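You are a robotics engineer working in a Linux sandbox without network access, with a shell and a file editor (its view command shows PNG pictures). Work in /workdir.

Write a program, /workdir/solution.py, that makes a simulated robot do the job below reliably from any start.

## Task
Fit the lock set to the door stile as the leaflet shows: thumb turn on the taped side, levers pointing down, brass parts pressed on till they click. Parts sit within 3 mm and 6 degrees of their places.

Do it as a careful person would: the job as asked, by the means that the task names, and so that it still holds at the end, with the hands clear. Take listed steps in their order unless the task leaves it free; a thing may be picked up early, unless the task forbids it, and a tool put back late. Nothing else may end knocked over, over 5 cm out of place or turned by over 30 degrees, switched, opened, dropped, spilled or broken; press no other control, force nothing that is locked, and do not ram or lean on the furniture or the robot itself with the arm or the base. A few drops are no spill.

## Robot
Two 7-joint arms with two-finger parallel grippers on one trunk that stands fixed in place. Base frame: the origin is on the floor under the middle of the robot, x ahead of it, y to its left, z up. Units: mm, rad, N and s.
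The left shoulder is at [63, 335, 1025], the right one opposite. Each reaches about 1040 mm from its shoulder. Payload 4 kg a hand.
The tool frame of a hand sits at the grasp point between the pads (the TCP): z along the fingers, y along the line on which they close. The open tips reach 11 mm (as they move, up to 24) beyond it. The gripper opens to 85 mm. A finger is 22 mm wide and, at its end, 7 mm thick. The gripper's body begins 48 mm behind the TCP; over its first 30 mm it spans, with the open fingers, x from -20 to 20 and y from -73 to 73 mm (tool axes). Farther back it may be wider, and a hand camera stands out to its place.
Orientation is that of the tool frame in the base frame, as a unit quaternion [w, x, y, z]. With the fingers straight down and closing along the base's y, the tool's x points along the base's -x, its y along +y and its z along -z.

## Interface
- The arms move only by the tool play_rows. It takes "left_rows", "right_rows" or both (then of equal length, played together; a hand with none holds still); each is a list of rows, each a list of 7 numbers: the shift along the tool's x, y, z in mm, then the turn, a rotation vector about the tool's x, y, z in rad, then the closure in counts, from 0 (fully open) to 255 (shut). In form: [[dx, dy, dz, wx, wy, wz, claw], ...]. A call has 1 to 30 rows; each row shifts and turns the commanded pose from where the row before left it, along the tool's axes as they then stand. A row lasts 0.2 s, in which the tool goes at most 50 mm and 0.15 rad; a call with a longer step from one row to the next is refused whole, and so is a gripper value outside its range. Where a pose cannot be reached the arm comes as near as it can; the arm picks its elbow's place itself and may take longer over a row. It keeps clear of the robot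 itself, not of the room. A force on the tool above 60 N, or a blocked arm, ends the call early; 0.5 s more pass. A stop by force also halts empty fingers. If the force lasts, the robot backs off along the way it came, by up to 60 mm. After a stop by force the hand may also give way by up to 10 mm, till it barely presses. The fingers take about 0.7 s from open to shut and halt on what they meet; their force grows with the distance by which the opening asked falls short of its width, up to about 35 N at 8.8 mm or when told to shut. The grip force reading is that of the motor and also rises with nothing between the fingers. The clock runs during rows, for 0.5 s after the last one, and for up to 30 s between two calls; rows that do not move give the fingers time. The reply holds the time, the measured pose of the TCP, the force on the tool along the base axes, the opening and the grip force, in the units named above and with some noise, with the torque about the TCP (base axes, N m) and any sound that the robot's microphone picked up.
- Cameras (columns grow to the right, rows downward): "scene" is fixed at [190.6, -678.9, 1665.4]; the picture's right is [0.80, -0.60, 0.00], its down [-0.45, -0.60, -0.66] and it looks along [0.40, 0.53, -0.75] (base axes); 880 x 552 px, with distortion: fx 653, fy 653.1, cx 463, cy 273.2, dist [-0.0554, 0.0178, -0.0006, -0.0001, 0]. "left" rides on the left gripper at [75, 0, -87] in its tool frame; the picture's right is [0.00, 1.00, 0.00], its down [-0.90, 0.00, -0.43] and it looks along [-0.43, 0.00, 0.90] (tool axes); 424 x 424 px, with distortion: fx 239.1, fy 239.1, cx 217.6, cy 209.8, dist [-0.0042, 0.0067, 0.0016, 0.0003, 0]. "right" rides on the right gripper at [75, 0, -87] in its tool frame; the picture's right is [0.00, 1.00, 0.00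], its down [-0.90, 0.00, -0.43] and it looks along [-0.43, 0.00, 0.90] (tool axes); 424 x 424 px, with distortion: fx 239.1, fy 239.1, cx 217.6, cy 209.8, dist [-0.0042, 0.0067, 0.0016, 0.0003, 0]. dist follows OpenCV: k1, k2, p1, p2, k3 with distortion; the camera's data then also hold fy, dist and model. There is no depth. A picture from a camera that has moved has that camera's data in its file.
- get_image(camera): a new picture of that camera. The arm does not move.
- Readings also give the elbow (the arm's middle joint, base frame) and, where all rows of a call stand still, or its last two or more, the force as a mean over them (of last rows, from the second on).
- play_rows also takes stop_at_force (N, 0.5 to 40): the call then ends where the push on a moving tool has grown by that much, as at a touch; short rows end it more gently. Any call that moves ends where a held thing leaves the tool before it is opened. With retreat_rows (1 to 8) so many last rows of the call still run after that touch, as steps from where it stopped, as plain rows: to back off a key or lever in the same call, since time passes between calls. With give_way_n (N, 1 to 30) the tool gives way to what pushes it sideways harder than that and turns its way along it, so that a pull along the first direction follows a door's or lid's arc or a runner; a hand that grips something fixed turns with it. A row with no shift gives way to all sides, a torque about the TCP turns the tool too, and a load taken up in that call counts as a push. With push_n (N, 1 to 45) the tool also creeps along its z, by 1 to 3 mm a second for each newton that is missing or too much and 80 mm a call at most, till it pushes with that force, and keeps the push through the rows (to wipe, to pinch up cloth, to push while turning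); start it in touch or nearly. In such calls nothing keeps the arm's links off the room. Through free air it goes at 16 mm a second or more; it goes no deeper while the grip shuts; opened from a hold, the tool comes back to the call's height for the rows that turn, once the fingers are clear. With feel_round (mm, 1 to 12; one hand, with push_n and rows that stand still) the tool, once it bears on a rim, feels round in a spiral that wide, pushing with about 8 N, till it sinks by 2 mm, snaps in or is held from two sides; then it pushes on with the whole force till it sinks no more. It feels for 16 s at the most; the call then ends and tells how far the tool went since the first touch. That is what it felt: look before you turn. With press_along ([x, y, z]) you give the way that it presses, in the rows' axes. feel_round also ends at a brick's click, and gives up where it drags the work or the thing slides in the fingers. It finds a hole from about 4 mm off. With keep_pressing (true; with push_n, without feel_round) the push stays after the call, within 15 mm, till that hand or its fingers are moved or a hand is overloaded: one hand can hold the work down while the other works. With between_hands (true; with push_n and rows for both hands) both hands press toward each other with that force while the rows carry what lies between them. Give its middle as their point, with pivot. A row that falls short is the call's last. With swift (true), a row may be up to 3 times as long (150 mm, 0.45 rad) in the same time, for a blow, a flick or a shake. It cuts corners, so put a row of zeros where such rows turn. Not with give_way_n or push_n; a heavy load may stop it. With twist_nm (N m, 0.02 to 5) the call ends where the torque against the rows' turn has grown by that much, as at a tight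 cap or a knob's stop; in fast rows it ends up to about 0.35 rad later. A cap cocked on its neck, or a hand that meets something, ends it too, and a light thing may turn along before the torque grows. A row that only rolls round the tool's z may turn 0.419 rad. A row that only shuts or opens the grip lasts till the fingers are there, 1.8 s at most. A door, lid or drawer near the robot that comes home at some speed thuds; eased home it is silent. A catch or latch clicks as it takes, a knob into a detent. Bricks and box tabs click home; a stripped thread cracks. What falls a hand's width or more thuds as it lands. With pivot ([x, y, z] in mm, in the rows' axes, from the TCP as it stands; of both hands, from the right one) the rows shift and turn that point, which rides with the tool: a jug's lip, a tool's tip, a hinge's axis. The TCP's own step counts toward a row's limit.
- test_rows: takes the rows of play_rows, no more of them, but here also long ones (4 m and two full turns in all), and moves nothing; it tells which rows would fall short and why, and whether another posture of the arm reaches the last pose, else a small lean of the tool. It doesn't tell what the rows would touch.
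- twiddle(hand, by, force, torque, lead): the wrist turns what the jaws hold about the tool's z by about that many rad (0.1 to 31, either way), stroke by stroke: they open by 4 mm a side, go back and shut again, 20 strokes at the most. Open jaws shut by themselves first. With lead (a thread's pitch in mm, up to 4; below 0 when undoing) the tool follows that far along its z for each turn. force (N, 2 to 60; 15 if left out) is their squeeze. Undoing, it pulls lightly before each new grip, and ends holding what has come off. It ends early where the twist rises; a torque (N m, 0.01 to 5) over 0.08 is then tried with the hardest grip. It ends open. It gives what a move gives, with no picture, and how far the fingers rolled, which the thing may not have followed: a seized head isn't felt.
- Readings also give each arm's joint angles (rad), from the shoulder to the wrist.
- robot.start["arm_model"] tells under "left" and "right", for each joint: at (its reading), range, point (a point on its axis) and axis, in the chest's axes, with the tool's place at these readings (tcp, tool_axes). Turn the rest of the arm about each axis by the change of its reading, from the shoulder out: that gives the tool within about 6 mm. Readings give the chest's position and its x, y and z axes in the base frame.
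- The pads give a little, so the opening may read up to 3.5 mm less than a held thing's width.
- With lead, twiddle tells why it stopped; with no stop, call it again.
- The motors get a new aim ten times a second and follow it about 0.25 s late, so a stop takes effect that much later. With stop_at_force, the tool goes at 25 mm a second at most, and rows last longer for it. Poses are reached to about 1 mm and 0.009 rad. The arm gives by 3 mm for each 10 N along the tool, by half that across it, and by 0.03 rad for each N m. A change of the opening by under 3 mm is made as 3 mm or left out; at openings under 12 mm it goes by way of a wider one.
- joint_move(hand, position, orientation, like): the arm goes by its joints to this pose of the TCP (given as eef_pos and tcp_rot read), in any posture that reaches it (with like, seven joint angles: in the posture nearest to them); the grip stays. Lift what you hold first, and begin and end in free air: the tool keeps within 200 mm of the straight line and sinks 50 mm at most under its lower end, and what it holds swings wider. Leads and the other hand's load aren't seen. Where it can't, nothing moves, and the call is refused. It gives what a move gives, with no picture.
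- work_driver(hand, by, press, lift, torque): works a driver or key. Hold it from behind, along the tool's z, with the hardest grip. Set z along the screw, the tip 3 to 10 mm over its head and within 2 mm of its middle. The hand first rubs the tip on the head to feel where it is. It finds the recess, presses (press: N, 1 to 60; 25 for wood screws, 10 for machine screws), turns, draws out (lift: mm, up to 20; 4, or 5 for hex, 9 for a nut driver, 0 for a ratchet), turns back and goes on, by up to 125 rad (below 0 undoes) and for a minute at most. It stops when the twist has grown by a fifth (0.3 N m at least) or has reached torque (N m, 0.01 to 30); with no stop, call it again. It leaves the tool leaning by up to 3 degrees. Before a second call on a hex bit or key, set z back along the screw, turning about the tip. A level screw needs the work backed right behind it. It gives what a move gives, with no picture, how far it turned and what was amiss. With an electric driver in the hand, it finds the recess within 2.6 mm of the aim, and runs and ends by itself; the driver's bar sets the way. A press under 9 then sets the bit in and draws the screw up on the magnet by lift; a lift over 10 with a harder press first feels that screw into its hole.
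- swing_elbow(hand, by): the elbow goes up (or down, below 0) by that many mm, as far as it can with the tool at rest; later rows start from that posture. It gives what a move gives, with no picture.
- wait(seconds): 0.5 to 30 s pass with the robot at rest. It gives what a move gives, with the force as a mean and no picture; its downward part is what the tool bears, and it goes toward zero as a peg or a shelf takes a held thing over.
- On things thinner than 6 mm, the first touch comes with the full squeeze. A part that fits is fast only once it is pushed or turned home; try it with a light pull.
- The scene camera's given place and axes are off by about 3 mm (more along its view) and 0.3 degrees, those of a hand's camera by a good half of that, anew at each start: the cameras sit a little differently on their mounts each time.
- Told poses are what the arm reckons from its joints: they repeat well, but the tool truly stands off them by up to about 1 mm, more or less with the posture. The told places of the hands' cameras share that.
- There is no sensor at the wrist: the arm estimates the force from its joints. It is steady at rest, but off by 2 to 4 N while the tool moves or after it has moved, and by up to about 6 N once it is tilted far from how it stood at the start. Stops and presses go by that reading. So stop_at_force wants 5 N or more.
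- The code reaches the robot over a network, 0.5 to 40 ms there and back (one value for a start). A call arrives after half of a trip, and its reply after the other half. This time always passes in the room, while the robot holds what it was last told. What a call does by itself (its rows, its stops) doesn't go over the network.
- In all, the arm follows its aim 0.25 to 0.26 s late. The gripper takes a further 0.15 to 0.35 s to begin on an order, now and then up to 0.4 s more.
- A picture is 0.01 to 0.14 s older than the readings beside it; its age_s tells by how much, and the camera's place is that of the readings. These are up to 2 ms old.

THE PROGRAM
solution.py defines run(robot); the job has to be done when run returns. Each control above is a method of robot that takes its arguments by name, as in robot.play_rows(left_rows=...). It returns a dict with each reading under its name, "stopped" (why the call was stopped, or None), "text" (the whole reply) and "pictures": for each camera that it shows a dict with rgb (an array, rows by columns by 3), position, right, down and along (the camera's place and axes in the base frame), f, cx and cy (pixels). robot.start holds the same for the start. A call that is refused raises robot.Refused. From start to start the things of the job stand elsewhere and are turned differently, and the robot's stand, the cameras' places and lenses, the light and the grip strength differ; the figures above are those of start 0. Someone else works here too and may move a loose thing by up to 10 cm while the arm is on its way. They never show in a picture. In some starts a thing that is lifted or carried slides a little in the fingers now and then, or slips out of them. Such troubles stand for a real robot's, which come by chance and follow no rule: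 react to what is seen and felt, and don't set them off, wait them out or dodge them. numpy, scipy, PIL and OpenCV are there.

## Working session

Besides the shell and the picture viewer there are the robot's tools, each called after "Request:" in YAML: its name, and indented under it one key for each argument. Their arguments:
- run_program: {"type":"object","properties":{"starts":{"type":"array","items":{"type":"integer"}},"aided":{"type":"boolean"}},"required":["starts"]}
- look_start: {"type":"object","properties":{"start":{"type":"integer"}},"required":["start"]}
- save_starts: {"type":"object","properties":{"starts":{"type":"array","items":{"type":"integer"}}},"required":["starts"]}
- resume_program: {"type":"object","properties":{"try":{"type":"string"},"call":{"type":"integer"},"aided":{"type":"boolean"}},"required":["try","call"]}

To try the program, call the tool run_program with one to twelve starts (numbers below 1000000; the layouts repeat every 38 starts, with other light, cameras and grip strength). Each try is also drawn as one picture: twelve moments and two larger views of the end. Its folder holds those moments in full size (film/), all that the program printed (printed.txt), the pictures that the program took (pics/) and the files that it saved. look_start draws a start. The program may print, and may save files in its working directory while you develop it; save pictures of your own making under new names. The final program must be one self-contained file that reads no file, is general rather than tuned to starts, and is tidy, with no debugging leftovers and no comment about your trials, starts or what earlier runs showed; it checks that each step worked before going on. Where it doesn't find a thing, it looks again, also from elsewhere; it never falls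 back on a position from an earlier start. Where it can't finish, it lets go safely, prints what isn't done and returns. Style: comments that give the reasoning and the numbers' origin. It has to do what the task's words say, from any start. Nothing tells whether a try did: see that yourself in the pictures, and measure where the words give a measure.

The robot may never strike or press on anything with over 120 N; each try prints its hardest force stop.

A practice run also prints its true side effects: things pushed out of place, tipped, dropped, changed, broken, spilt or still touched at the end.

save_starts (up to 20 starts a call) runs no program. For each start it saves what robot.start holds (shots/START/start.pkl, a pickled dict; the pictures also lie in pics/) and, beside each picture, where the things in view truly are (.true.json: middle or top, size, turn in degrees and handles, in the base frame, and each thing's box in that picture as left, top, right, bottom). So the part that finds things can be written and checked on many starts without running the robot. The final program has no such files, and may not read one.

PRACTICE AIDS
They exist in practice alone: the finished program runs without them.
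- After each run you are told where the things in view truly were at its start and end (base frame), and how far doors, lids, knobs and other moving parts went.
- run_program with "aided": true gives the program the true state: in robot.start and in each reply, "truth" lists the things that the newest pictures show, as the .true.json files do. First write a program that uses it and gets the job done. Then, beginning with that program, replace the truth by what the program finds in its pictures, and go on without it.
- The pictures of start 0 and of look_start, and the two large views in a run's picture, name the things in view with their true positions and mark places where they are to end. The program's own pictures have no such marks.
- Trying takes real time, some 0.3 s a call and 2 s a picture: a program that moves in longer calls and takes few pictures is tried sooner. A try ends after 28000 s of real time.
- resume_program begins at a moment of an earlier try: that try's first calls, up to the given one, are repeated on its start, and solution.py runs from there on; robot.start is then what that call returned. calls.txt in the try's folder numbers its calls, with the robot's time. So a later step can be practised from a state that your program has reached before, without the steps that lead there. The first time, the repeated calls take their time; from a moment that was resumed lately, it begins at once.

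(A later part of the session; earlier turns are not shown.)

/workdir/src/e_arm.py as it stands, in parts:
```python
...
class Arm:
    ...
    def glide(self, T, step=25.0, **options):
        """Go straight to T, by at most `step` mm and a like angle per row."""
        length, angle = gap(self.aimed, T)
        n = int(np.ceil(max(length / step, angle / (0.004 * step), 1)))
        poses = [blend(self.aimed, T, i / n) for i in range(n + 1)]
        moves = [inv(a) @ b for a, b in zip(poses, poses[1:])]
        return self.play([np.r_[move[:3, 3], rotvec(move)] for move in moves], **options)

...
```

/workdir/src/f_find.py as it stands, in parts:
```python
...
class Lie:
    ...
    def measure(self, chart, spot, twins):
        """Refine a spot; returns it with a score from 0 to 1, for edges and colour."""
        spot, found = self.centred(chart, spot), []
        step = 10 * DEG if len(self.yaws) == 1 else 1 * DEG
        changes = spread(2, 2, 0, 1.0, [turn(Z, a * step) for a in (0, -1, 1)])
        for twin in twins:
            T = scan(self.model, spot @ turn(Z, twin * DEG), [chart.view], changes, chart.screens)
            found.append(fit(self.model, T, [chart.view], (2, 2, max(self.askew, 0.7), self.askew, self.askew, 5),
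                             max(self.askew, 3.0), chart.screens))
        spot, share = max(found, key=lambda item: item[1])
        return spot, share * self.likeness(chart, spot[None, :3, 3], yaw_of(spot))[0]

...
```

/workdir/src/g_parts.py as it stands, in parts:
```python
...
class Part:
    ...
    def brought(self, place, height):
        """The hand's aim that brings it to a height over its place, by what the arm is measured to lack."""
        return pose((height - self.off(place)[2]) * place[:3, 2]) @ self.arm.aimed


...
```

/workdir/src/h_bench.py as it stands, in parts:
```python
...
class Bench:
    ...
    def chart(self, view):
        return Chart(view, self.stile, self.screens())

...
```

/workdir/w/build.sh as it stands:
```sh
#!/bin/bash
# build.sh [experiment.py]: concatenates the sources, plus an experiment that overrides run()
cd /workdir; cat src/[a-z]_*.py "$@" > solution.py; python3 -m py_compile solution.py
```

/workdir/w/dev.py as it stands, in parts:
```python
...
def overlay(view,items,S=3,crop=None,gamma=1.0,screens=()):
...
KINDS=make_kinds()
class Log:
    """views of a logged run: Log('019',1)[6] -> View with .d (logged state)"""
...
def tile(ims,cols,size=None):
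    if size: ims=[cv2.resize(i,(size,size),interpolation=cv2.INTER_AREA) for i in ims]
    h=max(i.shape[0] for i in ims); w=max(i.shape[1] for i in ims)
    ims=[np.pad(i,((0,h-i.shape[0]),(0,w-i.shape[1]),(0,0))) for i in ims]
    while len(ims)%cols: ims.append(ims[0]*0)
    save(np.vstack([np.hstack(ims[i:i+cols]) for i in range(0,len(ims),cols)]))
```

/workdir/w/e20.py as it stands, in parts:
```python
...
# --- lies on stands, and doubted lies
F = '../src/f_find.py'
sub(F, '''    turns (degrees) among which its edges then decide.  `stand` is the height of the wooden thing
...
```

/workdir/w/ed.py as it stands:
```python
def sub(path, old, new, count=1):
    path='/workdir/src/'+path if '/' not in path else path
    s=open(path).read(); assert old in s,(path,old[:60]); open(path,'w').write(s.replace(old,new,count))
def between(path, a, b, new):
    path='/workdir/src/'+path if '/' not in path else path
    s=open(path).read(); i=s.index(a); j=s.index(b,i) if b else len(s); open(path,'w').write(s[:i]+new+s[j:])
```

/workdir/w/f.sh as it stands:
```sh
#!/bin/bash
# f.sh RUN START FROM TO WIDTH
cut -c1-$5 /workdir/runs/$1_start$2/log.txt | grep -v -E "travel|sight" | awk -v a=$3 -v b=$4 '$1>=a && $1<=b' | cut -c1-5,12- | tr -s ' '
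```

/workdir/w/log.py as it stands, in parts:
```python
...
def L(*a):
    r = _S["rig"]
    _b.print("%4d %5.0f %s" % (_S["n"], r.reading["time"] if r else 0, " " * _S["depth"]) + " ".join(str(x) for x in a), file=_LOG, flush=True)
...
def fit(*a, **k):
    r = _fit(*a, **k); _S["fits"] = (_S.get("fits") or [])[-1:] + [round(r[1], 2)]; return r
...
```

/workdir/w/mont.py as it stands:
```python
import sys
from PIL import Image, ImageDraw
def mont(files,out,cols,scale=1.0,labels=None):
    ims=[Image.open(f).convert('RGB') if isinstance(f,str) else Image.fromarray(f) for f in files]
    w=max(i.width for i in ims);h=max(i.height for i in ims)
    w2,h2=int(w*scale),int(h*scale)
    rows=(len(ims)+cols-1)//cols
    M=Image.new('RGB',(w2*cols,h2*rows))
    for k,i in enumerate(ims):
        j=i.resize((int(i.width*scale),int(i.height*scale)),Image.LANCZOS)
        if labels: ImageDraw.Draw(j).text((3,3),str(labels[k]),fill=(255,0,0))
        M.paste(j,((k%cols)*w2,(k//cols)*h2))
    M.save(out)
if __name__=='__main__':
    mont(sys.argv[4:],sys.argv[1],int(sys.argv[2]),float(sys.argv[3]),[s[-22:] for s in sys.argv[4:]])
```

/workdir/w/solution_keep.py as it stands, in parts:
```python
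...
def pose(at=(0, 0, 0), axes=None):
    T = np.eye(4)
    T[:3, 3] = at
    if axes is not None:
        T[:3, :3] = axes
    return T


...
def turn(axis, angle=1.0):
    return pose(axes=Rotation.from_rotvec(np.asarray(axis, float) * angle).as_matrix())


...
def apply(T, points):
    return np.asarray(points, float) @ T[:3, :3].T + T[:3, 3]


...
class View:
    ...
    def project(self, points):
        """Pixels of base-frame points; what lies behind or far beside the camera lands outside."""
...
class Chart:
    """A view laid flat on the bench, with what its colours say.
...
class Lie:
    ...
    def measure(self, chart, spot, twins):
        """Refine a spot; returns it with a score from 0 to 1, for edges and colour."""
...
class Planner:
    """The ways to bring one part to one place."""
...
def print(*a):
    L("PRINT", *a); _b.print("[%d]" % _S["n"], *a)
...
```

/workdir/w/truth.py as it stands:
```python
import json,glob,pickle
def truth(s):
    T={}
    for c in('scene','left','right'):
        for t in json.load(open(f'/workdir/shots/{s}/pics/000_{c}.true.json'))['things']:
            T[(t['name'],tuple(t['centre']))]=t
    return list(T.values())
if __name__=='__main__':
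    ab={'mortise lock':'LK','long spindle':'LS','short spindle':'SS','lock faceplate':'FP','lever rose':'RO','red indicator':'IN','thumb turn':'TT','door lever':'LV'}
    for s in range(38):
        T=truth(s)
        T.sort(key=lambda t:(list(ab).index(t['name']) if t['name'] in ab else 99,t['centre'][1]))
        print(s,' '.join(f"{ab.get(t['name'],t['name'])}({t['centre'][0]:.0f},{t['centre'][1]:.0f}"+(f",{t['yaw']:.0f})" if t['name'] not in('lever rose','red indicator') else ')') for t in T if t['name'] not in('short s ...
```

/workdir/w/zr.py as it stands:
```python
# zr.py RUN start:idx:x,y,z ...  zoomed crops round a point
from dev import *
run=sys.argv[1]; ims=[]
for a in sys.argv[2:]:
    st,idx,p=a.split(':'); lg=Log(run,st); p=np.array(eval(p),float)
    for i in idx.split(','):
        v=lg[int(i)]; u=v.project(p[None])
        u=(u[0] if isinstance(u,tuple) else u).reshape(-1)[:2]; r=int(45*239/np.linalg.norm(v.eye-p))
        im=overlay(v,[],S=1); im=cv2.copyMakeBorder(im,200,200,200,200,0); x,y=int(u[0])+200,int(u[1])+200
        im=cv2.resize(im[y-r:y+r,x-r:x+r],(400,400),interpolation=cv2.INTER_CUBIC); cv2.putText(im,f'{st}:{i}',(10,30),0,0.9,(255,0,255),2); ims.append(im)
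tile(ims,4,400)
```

```bash
cd /workdir/w; cat > fs.py <<'E'
from dev import *
np.set_printoptions(precision=1,suppress=True)
for run,st,name,idx in (('032',529,'long spindle',range(43,52)),('028',519,'long spindle',range(15,19))):
  lg=Log(run,st)
  for i in idx:
    v=lg[i]; ch=Chart(v,v.d['stile'],[(STILE+BRACKETS,v.d['stile'])]); lie=KINDS[name].falls[0]
    t=[q for q in v.d['truth'] or [] if isinstance(q,dict) and q['name']==name]
    if not t: continue
    t=t[0]; spot=pose((*t['centre'][:2],740))@turn(Z,t['yaw']*DEG); out=[]
    for a in (0.1,5.0):
        lie.askew=a; s,sc=lie.measure(ch,spot,(0,)); out.append((np.round(apply(s,(0,0,4))-t['centre'],1),round(np.arccos(s[2,2])/DEG),round(sc,2)))
    print(st,i,t['centre'],t['tilt'],*out)
E
python fs.py; python zr.py 032 529:43,44,45,46:532,-176,744
```

```text
529 43 [533.0, -177.0, 744.0] 180 (array([0.7, 0.5, 0.2]), 0, np.float64(0.85)) (array([0.7, 0.6, 2.1]), 3, np.float64(0.88))
529 44 [533.0, -177.0, 744.0] 180 (array([0.4, 0.3, 0.2]), 0, np.float64(0.9)) (array([0.8, 0.9, 2.1]), 4, np.float64(0.91))
529 45 [530.0, -175.0, 744.0] 180 (array([0.8, 1. , 0.3]), 0, np.float64(0.87)) (array([0. , 0. , 4.6]), 2, np.float64(0.88))
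529 46 [530.0, -175.0, 744.0] 180 (array([0.7, 1.1, 0.5]), 0, np.float64(0.81)) (array([0.7, 0.9, 6.5]), 7, np.float64(0.9))
529 47 [530.0, -175.0, 744.0] 180 (array([1.7, 1.7, 0.2]), 0, np.float64(0.82)) (array([0.9, 0.7, 0.4]), 2, np.float64(0.82))
529 48 [530.0, -175.0, 744.0] 180 (array([0.8, 0.4, 0.1]), 0, np.float64(0.92)) (array([0.6, 0.2, 1.1]), 1, np.float64(0.92))
529 49 [530.0, -175.0, 744.0] 180 (array([ 0.7, -0.1,  0.4]), 0, np.float64(0.88)) (array([ 0.5, -0.2,  3.9]), 4, np.float64(0.93))
529 50 [530.0, -175.0, 744.0] 180 (array([0.6, 0.3, 0.2]), 0, np.float64(0.9)) (array([ 0.3, -0.1,  2.1]), 1, np.float64(0.91))
529 51 [530.0, -175.0, 744.0] 180 (array([1.3, 1.2, 0.2]), 0, np.float64(0.83)) (array([0.6, 0.2, 0.3]), 2, np.float64(0.86))
519 15 [441.0, -358.0, 749.0] 8 (array([-3. ,  1.4, -4.9]), 0, np.float64(0.63)) (array([-2.1,  1. , -3.4]), 5, np.float64(0.65))
519 16 [441.0, -358.0, 749.0] 8 (array([-0.5,  0.8, -5. ]), 0, np.float64(0.55)) (array([0.3, 0.7, 0.1]), 6, np.float64(0.63))
519 17 [441.0, -358.0, 749.0] 8 (array([-0.2,  0.2, -4.7]), 0, np.float64(0.61)) (array([ 0.1,  0.1, -0. ]), 3, np.float64(0.63))
519 18 [441.0, -358.0, 749.0] 8 (array([ 0.4,  0.3, -4.4]), 0, np.float64(0.6)) (array([-0. ,  0.6,  2.5]), 8, np.float64(0.67))
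```

```bash
cd /workdir/w; cat > e11.py <<'E'
from ed import *
sub('f_find.py','''            found.append(fit(self.model, T, [chart.view], (2, 2, max(self.askew, 0.7), self.askew, self.askew, 5),
                             max(self.askew, 3.0), chart.screens))
''','''            # One view tells height and tilt poorly, so they are left free only if it doesn't fit as it is.
            for askew in sorted({0.1, self.askew}):
                found.append(fit(self.model, T, [chart.view], (2, 2, max(askew, 0.7), askew, askew, 5), max(askew, 3.0), chart.screens))
                if found[-1][1] > 0.78:
                    break
''')
E
python e11.py; sed -i 's/for a in (0.1,5.0)/for a in (5.0,)/' fs.py; python fs.py; cd ..; w/build.sh w/log.py; (cd w; timeout 560 python mock.py 2 2>&1 | tail -5)
```

```text
529 43 [533.0, -177.0, 744.0] 180 (array([0.7, 0.5, 0.2]), 0, np.float64(0.85))
529 44 [533.0, -177.0, 744.0] 180 (array([0.4, 0.3, 0.2]), 0, np.float64(0.9))
529 45 [530.0, -175.0, 744.0] 180 (array([0.8, 1. , 0.3]), 0, np.float64(0.87))
529 46 [530.0, -175.0, 744.0] 180 (array([0.7, 1.1, 0.5]), 0, np.float64(0.81))
529 47 [530.0, -175.0, 744.0] 180 (array([1.7, 1.7, 0.2]), 0, np.float64(0.82))
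529 48 [530.0, -175.0, 744.0] 180 (array([0.8, 0.4, 0.1]), 0, np.float64(0.92))
529 49 [530.0, -175.0, 744.0] 180 (array([ 0.7, -0.1,  0.4]), 0, np.float64(0.88))
529 50 [530.0, -175.0, 744.0] 180 (array([0.6, 0.3, 0.2]), 0, np.float64(0.9))
529 51 [530.0, -175.0, 744.0] 180 (array([1.3, 1.2, 0.2]), 0, np.float64(0.83))
519 15 [441.0, -358.0, 749.0] 8 (array([-3. ,  1.4, -4.9]), 0, np.float64(0.63))
519 16 [441.0, -358.0, 749.0] 8 (array([0.3, 0.7, 0.1]), 6, np.float64(0.63))
519 17 [441.0, -358.0, 749.0] 8 (array([-0.2,  0.2, -4.7]), 0, np.float64(0.61))
519 18 [441.0, -358.0, 749.0] 8 (array([-0. ,  0.6,  2.5]), 8, np.float64(0.67))
2 sim 880 calls 528 cpu 26 high 1090 over -50 carry 71
```

```bash
cd /workdir; cat > w/var.py <<'E'

# ---- dev: vary the second lever's fitting after pops ----
_S["pops"] = 0
_mp = Job.mind_pops
def _mp2(self, sp):
    _S["pops"] += "pop" in self.rig.sounds
    return _mp(self, sp)
Job.mind_pops = _mp2
_cs = Job.centre_spindle
def _cs2(self, lever, place):
    if _S["pops"] == 1: L("VAR no centring"); lever.arm.glide(lever.brought(place, 2), step=2); return
    return _cs(self, lever, place)
Job.centre_spindle = _cs2
_wi = Planner.way_in
def _wi2(self, arm, grip):
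    i = self.kind.grips.index(grip)
    if self.kind.name == "lever" and ((_S["pops"] == 2 and i not in (0, 1)) or (_S["pops"] == 3 and i not in (4, 5))): return None
    return _wi(self, arm, grip)
Planner.way_in = _wi2
E
w/build.sh w/log.py w/var.py
```

```text
(no output)
```

Request:
run_program:
  starts: [534,526,524,536,537,538,539,540,541,542,543,544]
  aided: true

```text
start 534: the program ran to its end; ended at 1291 s after 825 calls; force stops 0; side effects: none; picture: runs/050_start534/film.png
truly, at the start (base frame, mm): mortise lock middle [733.0, 217.0, 799.0], turned -101.0 degrees; long spindle middle [504.0, -424.0, 764.0], turned -112.0 degrees; short spindle middle [448.0, -401.0, 763.0], turned -112.0 degrees; lock faceplate middle [559.0, -446.0, 761.0], turned -22.0 degrees; lever rose middle [586.0, 210.0, 745.0], turned 59.0 degrees; lever rose middle [640.0, -174.0, 745.0], turned -175.0 degrees; red indicator middle [474.0, 366.0, 750.0], turned -160.0 degrees; thumb turn middle [420.0, -286.0, 758.0], turned -97.0 degrees; door lever middle [586.0, 44.0, 749.0], turned 150.0 degrees; door lever middle [526.0, -187.0, 749.0], turned -147.0 degrees
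truly, at the end (base frame, mm): mortise lock middle [620.0, -50.0, 887.0], turned -90.0 degrees; long spindle middle [581.0, -51.0, 863.0], turned 90.0 degrees; lock faceplate middle [620.0, -50.0, 919.0], turned -90.0 degrees; lever rose middle [581.0, -23.0, 863.0], turned -180.0 degrees; lever rose middle [639.0, -145.0, 745.0], turned -167.0 degrees; red indicator middle [659.0, -17.0, 863.0], turned 180.0 degrees; thumb turn middle [659.0, -91.0, 863.0], turned 178.0 degrees; door lever middle [581.0, -111.0, 818.0], turned 172.0 degrees; door lever middle [582.0, 11.0, 818.0], turned 0.0 degrees; parts rest middle [508.0, -425.0, 750.0], turned -112.0 degrees
[277] indicator: it slipped out of the fingers
[466] right rose: it slipped out of the fingers
[824] Not done: right rose (no click was heard)
time 1290.9 calls 824 cpu 82

start 526: the program ran to its end; ended at 1298 s after 835 calls; force stops 0; side effects: none; picture: runs/050_start526/film.png
truly, at the start (base frame, mm): mortise lock middle [683.0, 410.0, 799.0], turned -69.0 degrees; long spindle middle [614.0, -368.0, 764.0], turned -111.0 degrees; short spindle middle [558.0, -347.0, 763.0], turned -111.0 degrees; lock faceplate middle [670.0, -389.0, 761.0], turned -21.0 degrees; lever rose middle [459.0, 324.0, 745.0], turned 8.0 degrees; lever rose middle [796.0, 188.0, 745.0], turned -81.0 degrees; red indicator middle [572.0, 155.0, 750.0], turned -60.0 degrees; thumb turn middle [758.0, -90.0, 758.0], turned -12.0 degrees; door lever middle [583.0, 255.0, 749.0], turned -179.0 degrees; door lever middle [610.0, -85.0, 749.0], turned 157.0 degrees
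truly, at the end (base frame, mm): mortise lock middle [620.0, 50.0, 887.0], turned -90.0 degrees; lock faceplate middle [620.0, 51.0, 921.0], turned -90.0 degrees; lever rose middle [581.0, 77.0, 863.0], turned 0.0 degrees; lever rose middle [581.0, 23.0, 863.0], turned 180.0 degrees; thumb turn middle [659.0, 9.0, 863.0], turned 178.0 degrees; door lever middle [582.0, -11.0, 818.0], turned 0.0 degrees; door lever middle [581.0, 111.0, 818.0], turned -3.0 degrees
[835] Not done: faceplate (no click was heard)
time 1297.9 calls 835 cpu 82

start 524: the program ran to its end; ended at 1246 s after 759 calls; force stops 0; side effects: none; picture: runs/050_start524/film.png
truly, at the start (base frame, mm): mortise lock middle [589.0, 365.0, 799.0], turned -128.0 degrees; long spindle middle [429.0, -418.0, 764.0], turned -100.0 degrees; short spindle middle [370.0, -408.0, 763.0], turned -100.0 degrees; lock faceplate middle [488.0, -429.0, 761.0], turned -10.0 degrees; lever rose middle [601.0, 187.0, 745.0], turned -150.0 degrees; lever rose middle [382.0, -120.0, 745.0], turned 123.0 degrees; red indicator middle [451.0, 118.0, 750.0], turned -28.0 degrees; thumb turn middle [538.0, -102.0, 758.0], turned -10.0 degrees; door lever middle [612.0, 77.0, 749.0], turned -172.0 degrees; door lever middle [572.0, -177.0, 749.0], turned 173.0 degrees
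truly, at the end (base frame, mm): mortise lock middle [570.0, -50.0, 887.0], turned -90.0 degrees; lock faceplate middle [570.0, -50.0, 919.0], turned -90.0 degrees; lever rose middle [531.0, -23.0, 863.0], turned -180.0 degrees; lever rose middle [531.0, -77.0, 863.0], turned 0.0 degrees; red indicator middle [609.0, -17.0, 863.0], turned -180.0 degrees; thumb turn middle [609.0, -90.0, 863.0], turned -1.0 degrees; door lever middle [532.0, -110.0, 818.0], turned 0.0 degrees; door lever middle [531.0, 11.0, 818.0], turned -167.0 degrees; parts rest middle [434.0, -419.0, 750.0], turned -100.0 degrees; lock holder middle [589.0, 364.0, 760.0], turned -128.0 degrees
[758] The lock set is fitted.
time 1245.6 calls 758 cpu 90

start 536: the program ran to its end; ended at 1187 s after 741 calls; force stops 0; side effects: none; picture: runs/050_start536/film.png
truly, at the start (base frame, mm): mortise lock middle [504.0, 247.0, 799.0], turned -79.0 degrees; long spindle middle [559.0, -449.0, 764.0], turned -57.0 degrees; short spindle middle [509.0, -482.0, 763.0], turned -57.0 degrees; lock faceplate middle [610.0, -417.0, 761.0], turned 33.0 degrees; lever rose middle [615.0, 420.0, 745.0], turned -151.0 degrees; lever rose middle [618.0, -146.0, 745.0], turned 68.0 degrees; red indicator middle [637.0, 44.0, 750.0], turned 107.0 degrees; thumb turn middle [411.0, -336.0, 758.0], turned -20.0 degrees; door lever middle [494.0, 118.0, 749.0], turned -155.0 degrees; door lever middle [484.0, -161.0, 749.0], turned 171.0 degrees; lock holder middle [504.0, 247.0, 760.0], turned -79.0 degrees
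truly, at the end (base frame, mm): mortise lock middle [620.0, -50.0, 887.0], turned -90.0 degrees; lock faceplate middle [620.0, -50.0, 919.0], turned -90.0 degrees; lever rose middle [581.0, -23.0, 863.0], turned -180.0 degrees; lever rose middle [581.0, -77.0, 863.0], turned 0.0 degrees; red indicator middle [659.0, -17.0, 863.0], turned 0.0 degrees; thumb turn middle [659.0, -91.0, 863.0], turned -173.0 degrees; door lever middle [581.0, -111.0, 818.0], turned 1.0 degrees; door lever middle [581.0, 11.0, 818.0], turned -179.0 degrees; lock holder middle [504.0, 247.0, 760.0], turned -79.0 degrees; parts rest middle [563.0, -447.0, 750.0], turned -57.0 degrees
[740] The lock set is fitted.
time 1187.2 calls 740 cpu 70

start 537: the program ran to its end; ended at 1368 s after 871 calls; force stops 0; side effects: none; picture: runs/050_start537/film.png
truly, at the start (base frame, mm): mortise lock middle [694.0, 382.0, 799.0], turned -57.0 degrees; long spindle middle [646.0, -396.0, 764.0], turned -109.0 degrees; short spindle middle [590.0, -376.0, 763.0], turned -109.0 degrees; lock faceplate middle [703.0, -416.0, 761.0], turned -19.0 degrees; lever rose middle [441.0, 56.0, 745.0], turned -131.0 degrees; lever rose middle [595.0, 84.0, 745.0], turned 12.0 degrees; red indicator middle [473.0, 189.0, 750.0], turned -153.0 degrees; thumb turn middle [806.0, -55.0, 758.0], turned -34.0 degrees; door lever middle [664.0, 214.0, 749.0], turned -147.0 degrees; door lever middle [630.0, -230.0, 749.0], turned 148.0 degrees
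truly, at the end (base frame, mm): mortise lock middle [620.0, 0.0, 887.0], turned -90.0 degrees; long spindle middle [581.0, 0.0, 863.0], turned 90.0 degrees; lock faceplate middle [620.0, 1.0, 921.0], turned -90.0 degrees; lever rose middle [581.0, -27.0, 863.0], turned -180.0 degrees; lever rose middle [581.0, 27.0, 863.0], turned 0.0 degrees; red indicator middle [659.0, 33.0, 863.0], turned -180.0 degrees; thumb turn middle [659.0, -41.0, 863.0], turned -9.0 degrees; door lever middle [581.0, -61.0, 818.0], turned 179.0 degrees; door lever middle [581.0, 61.0, 818.0], turned -1.0 degrees
[83] short spindle: it slipped out of the fingers
[701] right lever: it slipped out of the fingers
[871] Not done: faceplate (no click was heard)
time 1367.7 calls 871 cpu 93

start 538: the program ran to its end; ended at 1213 s after 780 calls; force stops 0; side effects: none; picture: runs/050_start538/film.png
truly, at the start (base frame, mm): mortise lock middle [690.0, 222.0, 799.0], turned -87.0 degrees; long spindle middle [598.0, -458.0, 764.0], turned -75.0 degrees; short spindle middle [540.0, -474.0, 763.0], turned -75.0 degrees; lock faceplate middle [655.0, -442.0, 761.0], turned 15.0 degrees; lever rose middle [899.0, 77.0, 745.0], turned 148.0 degrees; lever rose middle [798.0, -1.0, 745.0], turned -40.0 degrees; red indicator middle [480.0, -60.0, 750.0], turned -85.0 degrees; thumb turn middle [553.0, -199.0, 758.0], turned -45.0 degrees; door lever middle [602.0, 121.0, 749.0], turned 154.0 degrees; door lever middle [681.0, -195.0, 749.0], turned -167.0 degrees
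truly, at the end (base frame, mm): mortise lock middle [670.0, -100.0, 887.0], turned -90.0 degrees; lock faceplate middle [670.0, -100.0, 919.0], turned -90.0 degrees; lever rose middle [631.0, -73.0, 863.0], turned 180.0 degrees; lever rose middle [631.0, -127.0, 863.0], turned 0.0 degrees; red indicator middle [709.0, -67.0, 863.0], turned -180.0 degrees; thumb turn middle [709.0, -141.0, 863.0], turned 2.0 degrees; door lever middle [632.0, -161.0, 818.0], turned 0.0 degrees; door lever middle [631.0, -39.0, 818.0], turned -179.0 degrees
[780] The lock set is fitted.
time 1212.6 calls 780 cpu 83

start 539: the program ran to its end; ended at 1172 s after 758 calls; force stops 0; side effects: none; picture: runs/050_start539/film.png
truly, at the start (base frame, mm): mortise lock middle [694.0, 394.0, 799.0], turned -120.0 degrees; long spindle middle [591.0, -377.0, 764.0], turned -109.0 degrees; short spindle middle [534.0, -358.0, 763.0], turned -109.0 degrees; lock faceplate middle [648.0, -396.0, 761.0], turned -19.0 degrees; lever rose middle [704.0, 252.0, 745.0], turned 88.0 degrees; lever rose middle [654.0, 120.0, 745.0], turned 3.0 degrees; red indicator middle [501.0, 136.0, 750.0], turned 98.0 degrees; thumb turn middle [446.0, -377.0, 758.0], turned 83.0 degrees; door lever middle [589.0, 243.0, 749.0], turned -171.0 degrees; door lever middle [608.0, -184.0, 749.0], turned 160.0 degrees
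truly, at the end (base frame, mm): mortise lock middle [620.0, 0.0, 887.0], turned -90.0 degrees; lock faceplate middle [620.0, 0.0, 919.0], turned -90.0 degrees; lever rose middle [581.0, 27.0, 863.0], turned 180.0 degrees; lever rose middle [581.0, -27.0, 863.0], turned 0.0 degrees; red indicator middle [659.0, 33.0, 863.0], turned 0.0 degrees; thumb turn middle [659.0, -41.0, 863.0], turned -168.0 degrees; door lever middle [582.0, -61.0, 818.0], turned 0.0 degrees; door lever middle [581.0, 61.0, 818.0], turned -178.0 degrees
[757] The lock set is fitted.
time 1172.4 calls 757 cpu 76

start 540: the program ran to its end; ended at 1402 s after 906 calls; force stops 0; side effects: none; picture: runs/050_start540/film.png
truly, at the start (base frame, mm): mortise lock middle [676.0, 389.0, 799.0], turned -93.0 degrees; long spindle middle [709.0, -290.0, 764.0], turned -107.0 degrees; short spindle middle [652.0, -273.0, 763.0], turned -107.0 degrees; lock faceplate middle [767.0, -308.0, 761.0], turned -17.0 degrees; lever rose middle [468.0, 302.0, 745.0], turned 93.0 degrees; lever rose middle [471.0, -97.0, 745.0], turned -177.0 degrees; red indicator middle [566.0, 311.0, 750.0], turned -5.0 degrees; thumb turn middle [547.0, -228.0, 758.0], turned 13.0 degrees; door lever middle [530.0, 216.0, 749.0], turned 166.0 degrees; door lever middle [587.0, -53.0, 749.0], turned -158.0 degrees
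truly, at the end (base frame, mm): mortise lock middle [670.0, 50.0, 887.0], turned -90.0 degrees; lock faceplate middle [670.0, 50.0, 919.0], turned -90.0 degrees; lever rose middle [631.0, 77.0, 863.0], turned 0.0 degrees; lever rose middle [631.0, 23.0, 863.0], turned 0.0 degrees; red indicator middle [709.0, 83.0, 863.0], turned 180.0 degrees; thumb turn middle [709.0, 9.0, 863.0], turned -23.0 degrees; door lever middle [632.0, -11.0, 818.0], turned 0.0 degrees; door lever middle [631.0, 111.0, 818.0], turned -179.0 degrees
[727] right lever: it slipped out of the fingers
[762] right lever: it slipped out of the fingers
[787] right lever: it slipped out of the fingers
[906] The lock set is fitted.
time 1401.8 calls 906 cpu 111

start 541: the program ran to its end; ended at 1351 s after 820 calls; force stops 0; side effects: none; picture: runs/050_start541/film.png
truly, at the start (base frame, mm): mortise lock middle [600.0, 284.0, 799.0], turned -91.0 degrees; long spindle middle [472.0, -418.0, 764.0], turned -90.0 degrees; short spindle middle [412.0, -418.0, 763.0], turned -90.0 degrees; lock faceplate middle [532.0, -419.0, 761.0], turned 0.0 degrees; lever rose middle [655.0, 16.0, 745.0], turned 68.0 degrees; lever rose middle [330.0, -435.0, 745.0], turned 133.0 degrees; red indicator middle [548.0, 122.0, 750.0], turned -114.0 degrees; thumb turn middle [559.0, -186.0, 758.0], turned -123.0 degrees; door lever middle [389.0, 120.0, 749.0], turned -151.0 degrees; door lever middle [385.0, -185.0, 749.0], turned 147.0 degrees
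truly, at the end (base frame, mm): mortise lock middle [520.0, -99.0, 887.0], turned -90.0 degrees; lock faceplate middle [520.0, -99.0, 919.0], turned -90.0 degrees; lever rose middle [481.0, -127.0, 863.0], turned -180.0 degrees; thumb turn middle [559.0, -140.0, 863.0], turned -3.0 degrees; door lever middle [481.0, -160.0, 818.0], turned 1.0 degrees; door lever middle [481.0, -39.0, 818.0], turned -179.0 degrees; parts rest middle [477.0, -418.0, 750.0], turned -90.0 degrees
[151] short spindle: it slipped out of the fingers
[454] left rose: it slipped out of the fingers
[819] The lock set is fitted.
time 1350.7 calls 819 cpu 99

start 542: the program ran to its end; ended at 1494 s after 885 calls; force stops 0; side effects: none; picture: runs/050_start542/film.png
truly, at the start (base frame, mm): mortise lock middle [528.0, 301.0, 799.0], turned -93.0 degrees; long spindle middle [569.0, -318.0, 764.0], turned -89.0 degrees; short spindle middle [509.0, -319.0, 763.0], turned -89.0 degrees; lock faceplate middle [629.0, -316.0, 761.0], turned 1.0 degrees; lever rose middle [638.0, 91.0, 745.0], turned -56.0 degrees; lever rose middle [557.0, 98.0, 745.0], turned 78.0 degrees; red indicator middle [405.0, 204.0, 750.0], turned 166.0 degrees; thumb turn middle [395.0, -316.0, 758.0], turned -112.0 degrees; door lever middle [408.0, 116.0, 749.0], turned -169.0 degrees; door lever middle [457.0, -136.0, 749.0], turned 168.0 degrees; lock holder middle [528.0, 301.0, 760.0], turned -93.0 degrees
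truly, at the end (base frame, mm): mortise lock middle [570.0, 0.0, 887.0], turned -90.0 degrees; lock faceplate middle [570.0, 0.0, 919.0], turned -90.0 degrees; lever rose middle [531.0, -27.0, 863.0], turned 0.0 degrees; lever rose middle [531.0, 27.0, 863.0], turned 0.0 degrees; red indicator middle [609.0, 33.0, 863.0], turned 0.0 degrees; thumb turn middle [609.0, -40.0, 863.0], turned 179.0 degrees; door lever middle [531.0, -60.0, 818.0], turned 30.0 degrees; door lever middle [531.0, 61.0, 818.0], turned -5.0 degrees; lock holder middle [528.0, 301.0, 760.0], turned -93.0 degrees
[22] lock: it slipped out of the fingers
[317] indicator: the fingers shut to 0 mm, not to 24
[648] left lever: it slipped out of the fingers
[777] right lever: it slipped out of the fingers
[803] right lever: it slipped out of the fingers
[885] The lock set is fitted.
time 1493.9 calls 885 cpu 125

start 543: the program ran to its end; ended at 1458 s after 886 calls; force stops 0; side effects: none; picture: runs/050_start543/film.png
truly, at the start (base frame, mm): mortise lock middle [597.0, 402.0, 799.0], turned -90.0 degrees; long spindle middle [494.0, -334.0, 764.0], turned -108.0 degrees; short spindle middle [437.0, -315.0, 763.0], turned -108.0 degrees; lock faceplate middle [551.0, -352.0, 761.0], turned -18.0 degrees; lever rose middle [632.0, 165.0, 745.0], turned 157.0 degrees; lever rose middle [395.0, -134.0, 745.0], turned -20.0 degrees; red indicator middle [759.0, 273.0, 750.0], turned 125.0 degrees; thumb turn middle [356.0, 95.0, 758.0], turned 107.0 degrees; door lever middle [602.0, 287.0, 749.0], turned -145.0 degrees; door lever middle [519.0, -79.0, 749.0], turned 174.0 degrees
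truly, at the end (base frame, mm): mortise lock middle [570.0, 50.0, 887.0], turned -90.0 degrees; lock faceplate middle [570.0, 50.0, 919.0], turned -90.0 degrees; lever rose middle [531.0, 77.0, 863.0], turned 0.0 degrees; lever rose middle [531.0, 23.0, 863.0], turned 0.0 degrees; red indicator middle [609.0, 83.0, 863.0], turned -180.0 degrees; thumb turn middle [609.0, 10.0, 863.0], turned -2.0 degrees; door lever middle [532.0, -10.0, 818.0], turned 1.0 degrees; door lever middle [531.0, 111.0, 818.0], turned -2.0 degrees; parts rest middle [499.0, -335.0, 750.0], turned -108.0 degrees; lock holder middle [597.0, 402.0, 760.0], turned -90.0 degrees
[68] short spindle: it slipped out of the fingers
[592] left lever: it slipped out of the fingers
[651] left lever: it slipped out of the fingers
[768] right lever: it slipped out of the fingers
[788] right lever: it slipped out of the fingers
[886] The lock set is fitted.
time 1457.8 calls 886 cpu 131

start 544: the program ran to its end; ended at 1213 s after 761 calls; force stops 0; side effects: none; picture: runs/050_start544/film.png
truly, at the start (base frame, mm): mortise lock middle [737.0, 359.0, 799.0], turned -105.0 degrees; long spindle middle [552.0, -403.0, 764.0], turned -109.0 degrees; short spindle middle [496.0, -384.0, 763.0], turned -109.0 degrees; lock faceplate middle [609.0, -422.0, 761.0], turned -19.0 degrees; lever rose middle [467.0, 202.0, 745.0], turned 64.0 degrees; lever rose middle [420.0, -176.0, 745.0], turned 165.0 degrees; red indicator middle [629.0, 248.0, 750.0], turned 53.0 degrees; thumb turn middle [437.0, -78.0, 758.0], turned 144.0 degrees; door lever middle [596.0, 143.0, 749.0], turned 171.0 degrees; door lever middle [614.0, -99.0, 749.0], turned -166.0 degrees
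truly, at the end (base frame, mm): mortise lock middle [620.0, 0.0, 887.0], turned -90.0 degrees; lock faceplate middle [620.0, 0.0, 919.0], turned -90.0 degrees; lever rose middle [581.0, -27.0, 863.0], turned -180.0 degrees; thumb turn middle [659.0, -40.0, 863.0], turned 1.0 degrees; door lever middle [582.0, -60.0, 818.0], turned 0.0 degrees; door lever middle [581.0, 61.0, 818.0], turned -170.0 degrees; parts rest middle [557.0, -404.0, 750.0], turned -109.0 degrees
[577] left lever: it slipped out of the fingers
[761] The lock set is fitted.
time 1212.7 calls 761 cpu 84
```

```bash
cd /workdir; for s in 526 537; do a=$(grep "==== faceplate" runs/050_start$s/log.txt | awk '{print $1}'); b=$(grep "==== indicator" runs/050_start$s/log.txt | awk '{print $1}'); w/f.sh 050 $s $a $b 150 | grep -v -E "refresh|tare|secure" | head -30; echo; done; w/f.sh 050 534 440 500 170 | grep -v -E "refresh|tare" | head -24
```

```text
 199 stands_out pic30 0.4 [0.67, 0.67] ([581.0, 49.0, 863.0], 90.0, 0)
 199 do ======== faceplate cpu 29
 199 pick 
 199 pick -> 0.6 right #5 z[ 0.1 0.2 -1. ]
 211 creep -> False right at [ 683.5 -350.7 782.4] F[ 1.3 -0.3 0.9] w36.3
 222 grasp -> width 24.1 F[-0.2 -1.9 0.1] off [-0.2 0. -0.1] [0. 0.1 0. ]
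 224 pick -> right w24 #5
 224 insert right w24 #5
 234 held_pose pic35 w24.1 off [-0.7 0. -0.7] [0. 0.3 0. ] [0.6, 0.6] err [-0.9 0.1 0.5] tilt 0/0
 239 held_pose pic37 w24.1 off [-0.7 -0. 0.1] [ 0. 0.3 -0. ] [0.61, 0.61] err [-0.8 0.9 -0.4] tilt 0/0
 250 creep -> False [ 0. -0. 8.4] [ 0.1 -0.3 -0.1] F[-0. 0.4 0.9] w24.1 [('l', 49.0), ('s', 50.0)]
 269 creep -> False right at [614.4 51.6 948.1] F[-1. 1.3 9.1] w0.0
 270 push -> 24 right at [614.1 51. 948.3] F[-2.4 1. 4.5] w0.0
 271 push -> 38 right at [614.1 50.6 947.3] F[-9.5 -3.7 30.5] w0.0
 272 rub -> 10 {'circling': 2.5} right at [614.9 51.4 947.8] F[-0.5 -0.3 10. ] w0.0
 273 push -> 24 right at [614.5 51.4 948.1] F[-1.7 -0.8 4.4] w0.0
 274 push -> 38 right at [614.5 51.3 947.5] F[-8.9 -5.4 30. ] w0.0
 278 stands_out pic39 1.4 [0.64, 0.64] ([620.0, 51.0, 921.0], -90.0, 5)
 287 creep -> False right at [614.1 51. 948. ] F[-2.7 -0.4 4.9] w0.0
 288 push -> 24 right at [614. 51. 948.2] F[-2.3 -0.7 1. ] w0.0
 289 push -> 38 right at [614.1 51.2 947.4] F[-11.3 -5.3 29.7] w0.0
 290 rub -> 10 {'circling': 2.5} right at [615.3 51.2 947.4] F[-2.8 -0.7 9.7] w0.0
 291 push -> 24 right at [614.9 51.2 948.2] F[-2.5 -0.2 1.5] w0.0
 292 push -> 38 right at [614.7 51.1 947.3] F[-10.6 -5.1 29.6] w0.0
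 296 stands_out pic41 1.1 [0.65, 0.65] ([620.0, 51.0, 921.0], -90.0, 5)
 310 creep -> False right at [614.4 51.7 948.2] F[ 0.8 -1. 5.8] w0.0
 311 push -> 24 right at [614.2 51.4 947.4] F[-4.5 -4.1 22.1] w0.0
 312 push -> 38 right at [614.3 51.6 948.4] F[-0.5 -1.9 2.5] w0.0
 313 rub -> 10 {'circling': 2.5} right at [614.3 51.9 947.7] F[-0.6 -2. 10. ] w0.0
 314 push -> 24 right at [613.8 51.8 948.2] F[-0.9 -2.4 2.9] w0.0

 239 stands_out pic32 -0.8 [0.67, 0.67] ([581.0, 1.0, 863.0], 90.0, 0)
 239 do ======== faceplate cpu 31
 239 pick 
 239 pick -> 0.6 right #5 z[ 0.1 0.2 -1. ]
 251 creep -> False right at [ 714.9 -381.3 782.4] F[-0.6 -4.9 -0.4] w36.3
 254 grasp -> width 24.2 F[-0.5 1.5 1.3] off [ 0.2 0. -0.3] [ 0. -0.1 0. ]
 256 pick -> right w24 #5
 256 insert right w24 #5
 266 held_pose pic37 w24.2 off [3. 0. 1.1] [ 0. -0.1 -0. ] [0.55, 0.55] err [ 0. 0.5 -0.6] tilt 0/0
 271 held_pose pic39 w24.2 off [3.2 0. 1. ] [ 0. -0.1 -0. ] [0.6, 0.6] err [ 0.2 -0.4 -0.4] tilt 0/0
 282 creep -> False [-0. 0.9 7.1] [ 0. -0.2 -0.5] F[1.3 0.2 0.5] w24.2 [('l', 1.0), ('s', -1.0)]
 294 creep -> False right at [612.1 0.1 947.7] F[-2.2 -2.1 5.2] w0.0
 295 push -> 24 right at [612.2 -0.1 947. ] F[-5.4 -4.9 21.4] w0.0
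 296 push -> 38 right at [612. -0.5 947.7] F[-2.1 -2.1 1.3] w0.0
 297 rub -> 10 {'circling': 2.5} right at [612.8 -0.3 947.3] F[-1.9 -2.4 9.9] w0.0
 298 push -> 24 right at [612.4 -0.1 947.8] F[-1.9 -1.4 2.6] w0.0
 299 push -> 38 right at [612.3 -0.2 946.9] F[-7. -5.3 28.1] w0.0
 303 stands_out pic41 0.9 [0.65, 0.65] ([620.0, 1.0, 921.0], -90.0, 5)
 316 creep -> False right at [612.4 0.2 947.6] F[-0.6 -2.4 6.2] w0.0
 317 push -> 24 right at [612.1 0.1 947.9] F[-0.2 -1.2 2.2] w0.0
 318 push -> 38 right at [612.1 0.1 946.9] F[-8.5 -6. 30.1] w0.0
 319 rub -> 10 {'circling': 2.5} right at [612.6 0.3 947.2] F[-0.9 -1.1 9.6] w0.0
 320 push -> 24 right at [612.4 0.1 947.8] F[-1.2 -0.6 3. ] w0.0
 321 push -> 38 right at [612.3 0.1 946.9] F[-8.7 -6.1 29.9] w0.0
 325 stands_out pic43 0.8 [0.65, 0.65] ([620.0, 1.0, 921.0], -90.0, 5)
 338 creep -> False right at [612.8 -0.2 947.6] F[-2.1 -1.5 7. ] w0.0
 339 push -> 24 right at [612.5 -0.2 947.9] F[-1.5 -0.5 3. ] w0.0
 340 push -> 38 right at [612.5 -0.4 946.9] F[-9.1 -5.7 30. ] w0.0
 341 rub -> 10 {'circling': 2.5} right at [613.6 0.5 947.2] F[-1.6 -1.2 9.3] w0.0
 342 push -> 24 right at [613.6 0.2 948. ] F[-1.6 -1.2 3.7] w0.0

 441 held_pose pic66 w50.4 off [-2. -0. 2.] [-0. 1.6 0. ] [0.72, 0.72] err [ 0.2 -0.6 -1.3] tilt 88/90
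 441 back_up 
 450 creep -> False left at [581.1 28.6 862.9] F[ 0.1 -2. 1.2] w0.0
 466 # right play_rows thud stopped in row 5 (right hand): the held thing left the tool; the commanded pose is now the measured one
 466 PRINT right rose: it slipped out of the fingers
 466 recover 
 471 secure 
 482 creep -> False right at [ 580.5 -103.3 863.7] F[-0.7 -4.2 -0.6] w20.4
 483 push -> 24 right at [ 581.3 -103.5 864. ] F[ 0.7 -3.2 -0.1] w20.0
 484 push -> 38 right at [ 581.2 -103.3 864.3] F[-1.1 -3.8 0.7] w20.8
 485 rub -> 10 {'circling': 2.5} right at [ 581.8 -103.4 864. ] F[ -0.5 -10.7 2.2] w20.4
 486 push -> 24 right at [ 581.3 -103.4 864.1] F[ 0.5 -2.3 1.3] w20.4
 487 push -> 38 right at [ 581.7 -103.3 864.4] F[ 1.3 -4.2 1.3] w20.4
 488 secure 
 493 stands_out pic69 -1.7 [0.51, 0.51] ([639.0, -145.0, 745.0], -167.0, 180)
```

```bash
cd /workdir; for f in runs/028_* runs/032_* runs/050_*; do awk -v n=$(basename $f) '/==== faceplate/{on=1} /==== indicator/{if(on) {print n, g, c, s; exit}} on&&/insert/{g=$4" "$6} on&&/creep -> .*\[\(/{c=$6" "$7" "$8" "$9" "$10" "$11" "$12} on&&/push ->/{s=s" p"$5} on&&/rub ->/{s=s" R"} on&&/snap/{s=s" +"}' $f/log.txt | cut -c1-130; done; sed -n '/^FACEPLATE/,+3p;/^LOCK/,+6p;/^STILE/,+6p' src/d_models.py
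```

```text
028_start512 right #0 [-0.2 -0.7 7.2] [-0. 0.1 0.2] F[  + p24
028_start513 right #1 [ 0.1 -0.6 7.7] [-0.2 -0.4 0.  + p24
028_start514 right #1 [-0.3 0.1 7.3] [ 0.1 -0. 0.4]  + p24
028_start515 right #1 [ 0. -0.1 7.9] [ 0.2 0.1  + p24
028_start516 right #5 [-0.3 0.1 8.4] [ 0. -0. 0.]  + p24
028_start517 right #0 [ 0.5 -0.2 7.4] [-0.1 0.1 0.1]  + p24
028_start520 right #5 [ 0.3 -0.2 7.6] [-0.3 -0.2 0.4]  + p24
028_start521 right #1 [-0.2 0.5 6.7] [ 0.1 -0.1 0.2]  + p24
028_start522 right #1 [0.1 0.2 7. ] [-0. -0.2 -0.2]  + p24
032_start524 right #1 [-0.7 -0.1 7.5] [-0.2 0.1 0.3] F[-0.2  p24 + p38
032_start525 right #5 [-0.1 0.5 8. ] [ 0.1 -0.1  + p24
032_start526 right #5 [-0.3 -0.6 7.5] [ 0.1 -0. 0.5]  + p24
032_start527 right #5 [-0.3 -0.5 8. ] [-0.1 -0. -0.1]  + p24
032_start528 right #1 [0.1 0.4 8.1] [ 0.3 -0.1 -0.2]  + p24
032_start529 right #5 [-0.3 0.1 7.9] [ 0.2 -0.1 -0.1]  + p24
032_start530 left #18 [ 0.2 -0.4 8.3] [ 0. -0.  + p24
032_start531 right #1 [-0.7 -0.2 8. ] [-0.1 0.1 0.1]  + p24
032_start532 right #5 [-0.4 0.1 8.4] [ 0.1 -0.2 -0.1]  + p24
032_start533 right #9 [ 0.4 -5.2 7.2] [ 0.2 -0.2  R p24 + p38
032_start534 right #5 [-0. 0.1 7.8] [ 0.1 -0.1 -0.  + p24
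032_start535 right #1 [-0.1 -0. 7.7] [-0. 0.5 -0.1] F[0.3  + p24
050_start524 right #1 [-0.2 -0.1 8.6] [-0. 0. 0.2] F[2.6  + p24
050_start526 right #5 [ 0. -0. 8.4] [ 0.1 -0.3  p24 p38 R p24 p38 p24 p38 R p24 p38 p24 p38 R p24 p38 p24 p38 R p24 p38
050_start534 right #5 [0.2 0.3 7.6] [-0.1 0.2 0.1] F[  + p24
050_start536 right #5 [ 0. -0. 7.7] [ 0.2 0.  + p24
050_start537 right #5 [-0. 0.9 7.1] [ 0. -0.2 -0.5]  p24 p38 R p24 p38 p24 p38 R p24 p38 p24 p38 R p24 p38 p24 p38 R p24 p38
050_start538 right #5 [-0.1 -0.1 7.9] [-0.4 0.4 0.1] F[-0.7  p24 + p38
050_start539 right #5 [-0.5 0. 7.6] [-0.3 -0.1 0.2] F[0.2  p24 + p38
050_start540 right #9 [-0.2 0. 8.3] [-0.1 -0.2 0.1] F[-0.1  p24 + p38
050_start541 right #0 [0.2 0.2 8. ] [-0.1 0.4 -0.  + p24
050_start542 right #1 [0.8 0.3 7. ] [ 0.1 -0.1  R + p24
050_start543 right #5 [-0.6 0.1 7.5] [-0.1 0.2 -0. ]  + p24
050_start544 right #5 [0.4 0.6 7.7] [ 0.1 0.1 -0.2]  + p24
STILE_WOOD = [Box((-130, 130), (-22, 22), (-180, -6), drawn=False),
              window((-130, 130), (-22, 22), 0), window((-90.6, 90.6), (-12.5, 12.5), 0),
              Path((-124, -22, -105), (-124, -22, 0), (-124, -4, 0), (-98, -4, 0), (-98, -22, 0),
                   (-98, -22, -105), (-124, -22, -105))]
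for _side in (1, -1):
    STILE_WOOD += [Box((-130, 130), (_side * 12.5, _side * 22), (-7, 0), drawn=False),
                   Box((_side * 90.6, _side * 130), (-22, 22), (-7, 0), drawn=False),
STILE = STILE_WOOD + MORTISE + [piece for s in (1, -1) for x in BOSSES for piece in boss(s, x)]

BENCH = Box((-250, 450), (-675, 675), (-220, -180))
# The wall to the right of the bench, and the one behind it with the bench's back board.
WALLS = [Box((-1000, 600), (-900, -700), (-900, 900)), Box((470, 600), (-900, 900), (-900, 900)),
         Box((430, 470), (-675, 675), (-180, -90))]
BRACKETS = [Box((x - 21, x + 21), ys, zs) for x in (-100, 100)
LOCK = [Box((-89.5, 89.5), (-11.8, 11.8), (-3, 0)), Box((22.8, 54.8), (-4.8, 4.8), (0, 20)),
        window((-49.5, -27.5), (-6, 6), 0), Box((-49.5, -27.5), (-6, 6), (0, 5), drawn=False),
        Box((-61, 61), (-7, 7), (-81, -3))]
HUBS = [Path(*[(x + half * i, 7 * side, BOSS_Z + 3 + half * j) for i, j in ((1, 1), (1, -1), (-1, -1), (-1, 1), (1, 1))])
        for x, half in ((LEVER_X, 4.5), (TURN_X, 3.5)) for side in (1, -1)]
FACEPLATE = [Box((-89.5, 89.5), (-12, 12), (-3, 0)),
FACEPLATE = [Box((-89.5, 89.5), (-12, 12), (-3, 0)),
             window((-50.2, -27.3), (-6.4, 6.4), 0), window((22.4, 55.5), (-5.1, 5.1), 0)]
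             window((-50.2, -27.3), (-6.4, 6.4), 0), window((22.4, 55.5), (-5.1, 5.1), 0)]

# Spindles: origin in the middle, z along them.
```

```bash
cd /workdir/w; python - <<'E'
from dev import *
ims=[]
for st,i,p in ((526,38,(620,50,920)),(526,39,(620,50,920)),(526,40,(620,50,920)),(537,40,(620,0,920)),(537,41,(620,0,920)),(537,42,(620,0,920))):
    v=Log('050',st)[i]; u=v.project(np.array(p,float)); r=int(100*239/np.linalg.norm(v.eye-p))
    im=overlay(v,[],S=1); im=cv2.copyMakeBorder(im,300,300,300,300,0); x,y=int(u[0])+300,int(u[1])+300
    im=cv2.resize(im[y-r:y+r,x-r:x+r],(560,560),interpolation=cv2.INTER_CUBIC); cv2.putText(im,f'{st}:{i}',(10,30),0,0.9,(255,0,255),2); ims.append(im)
tile(ims,3,560)
E
```

```text
(no output)
```

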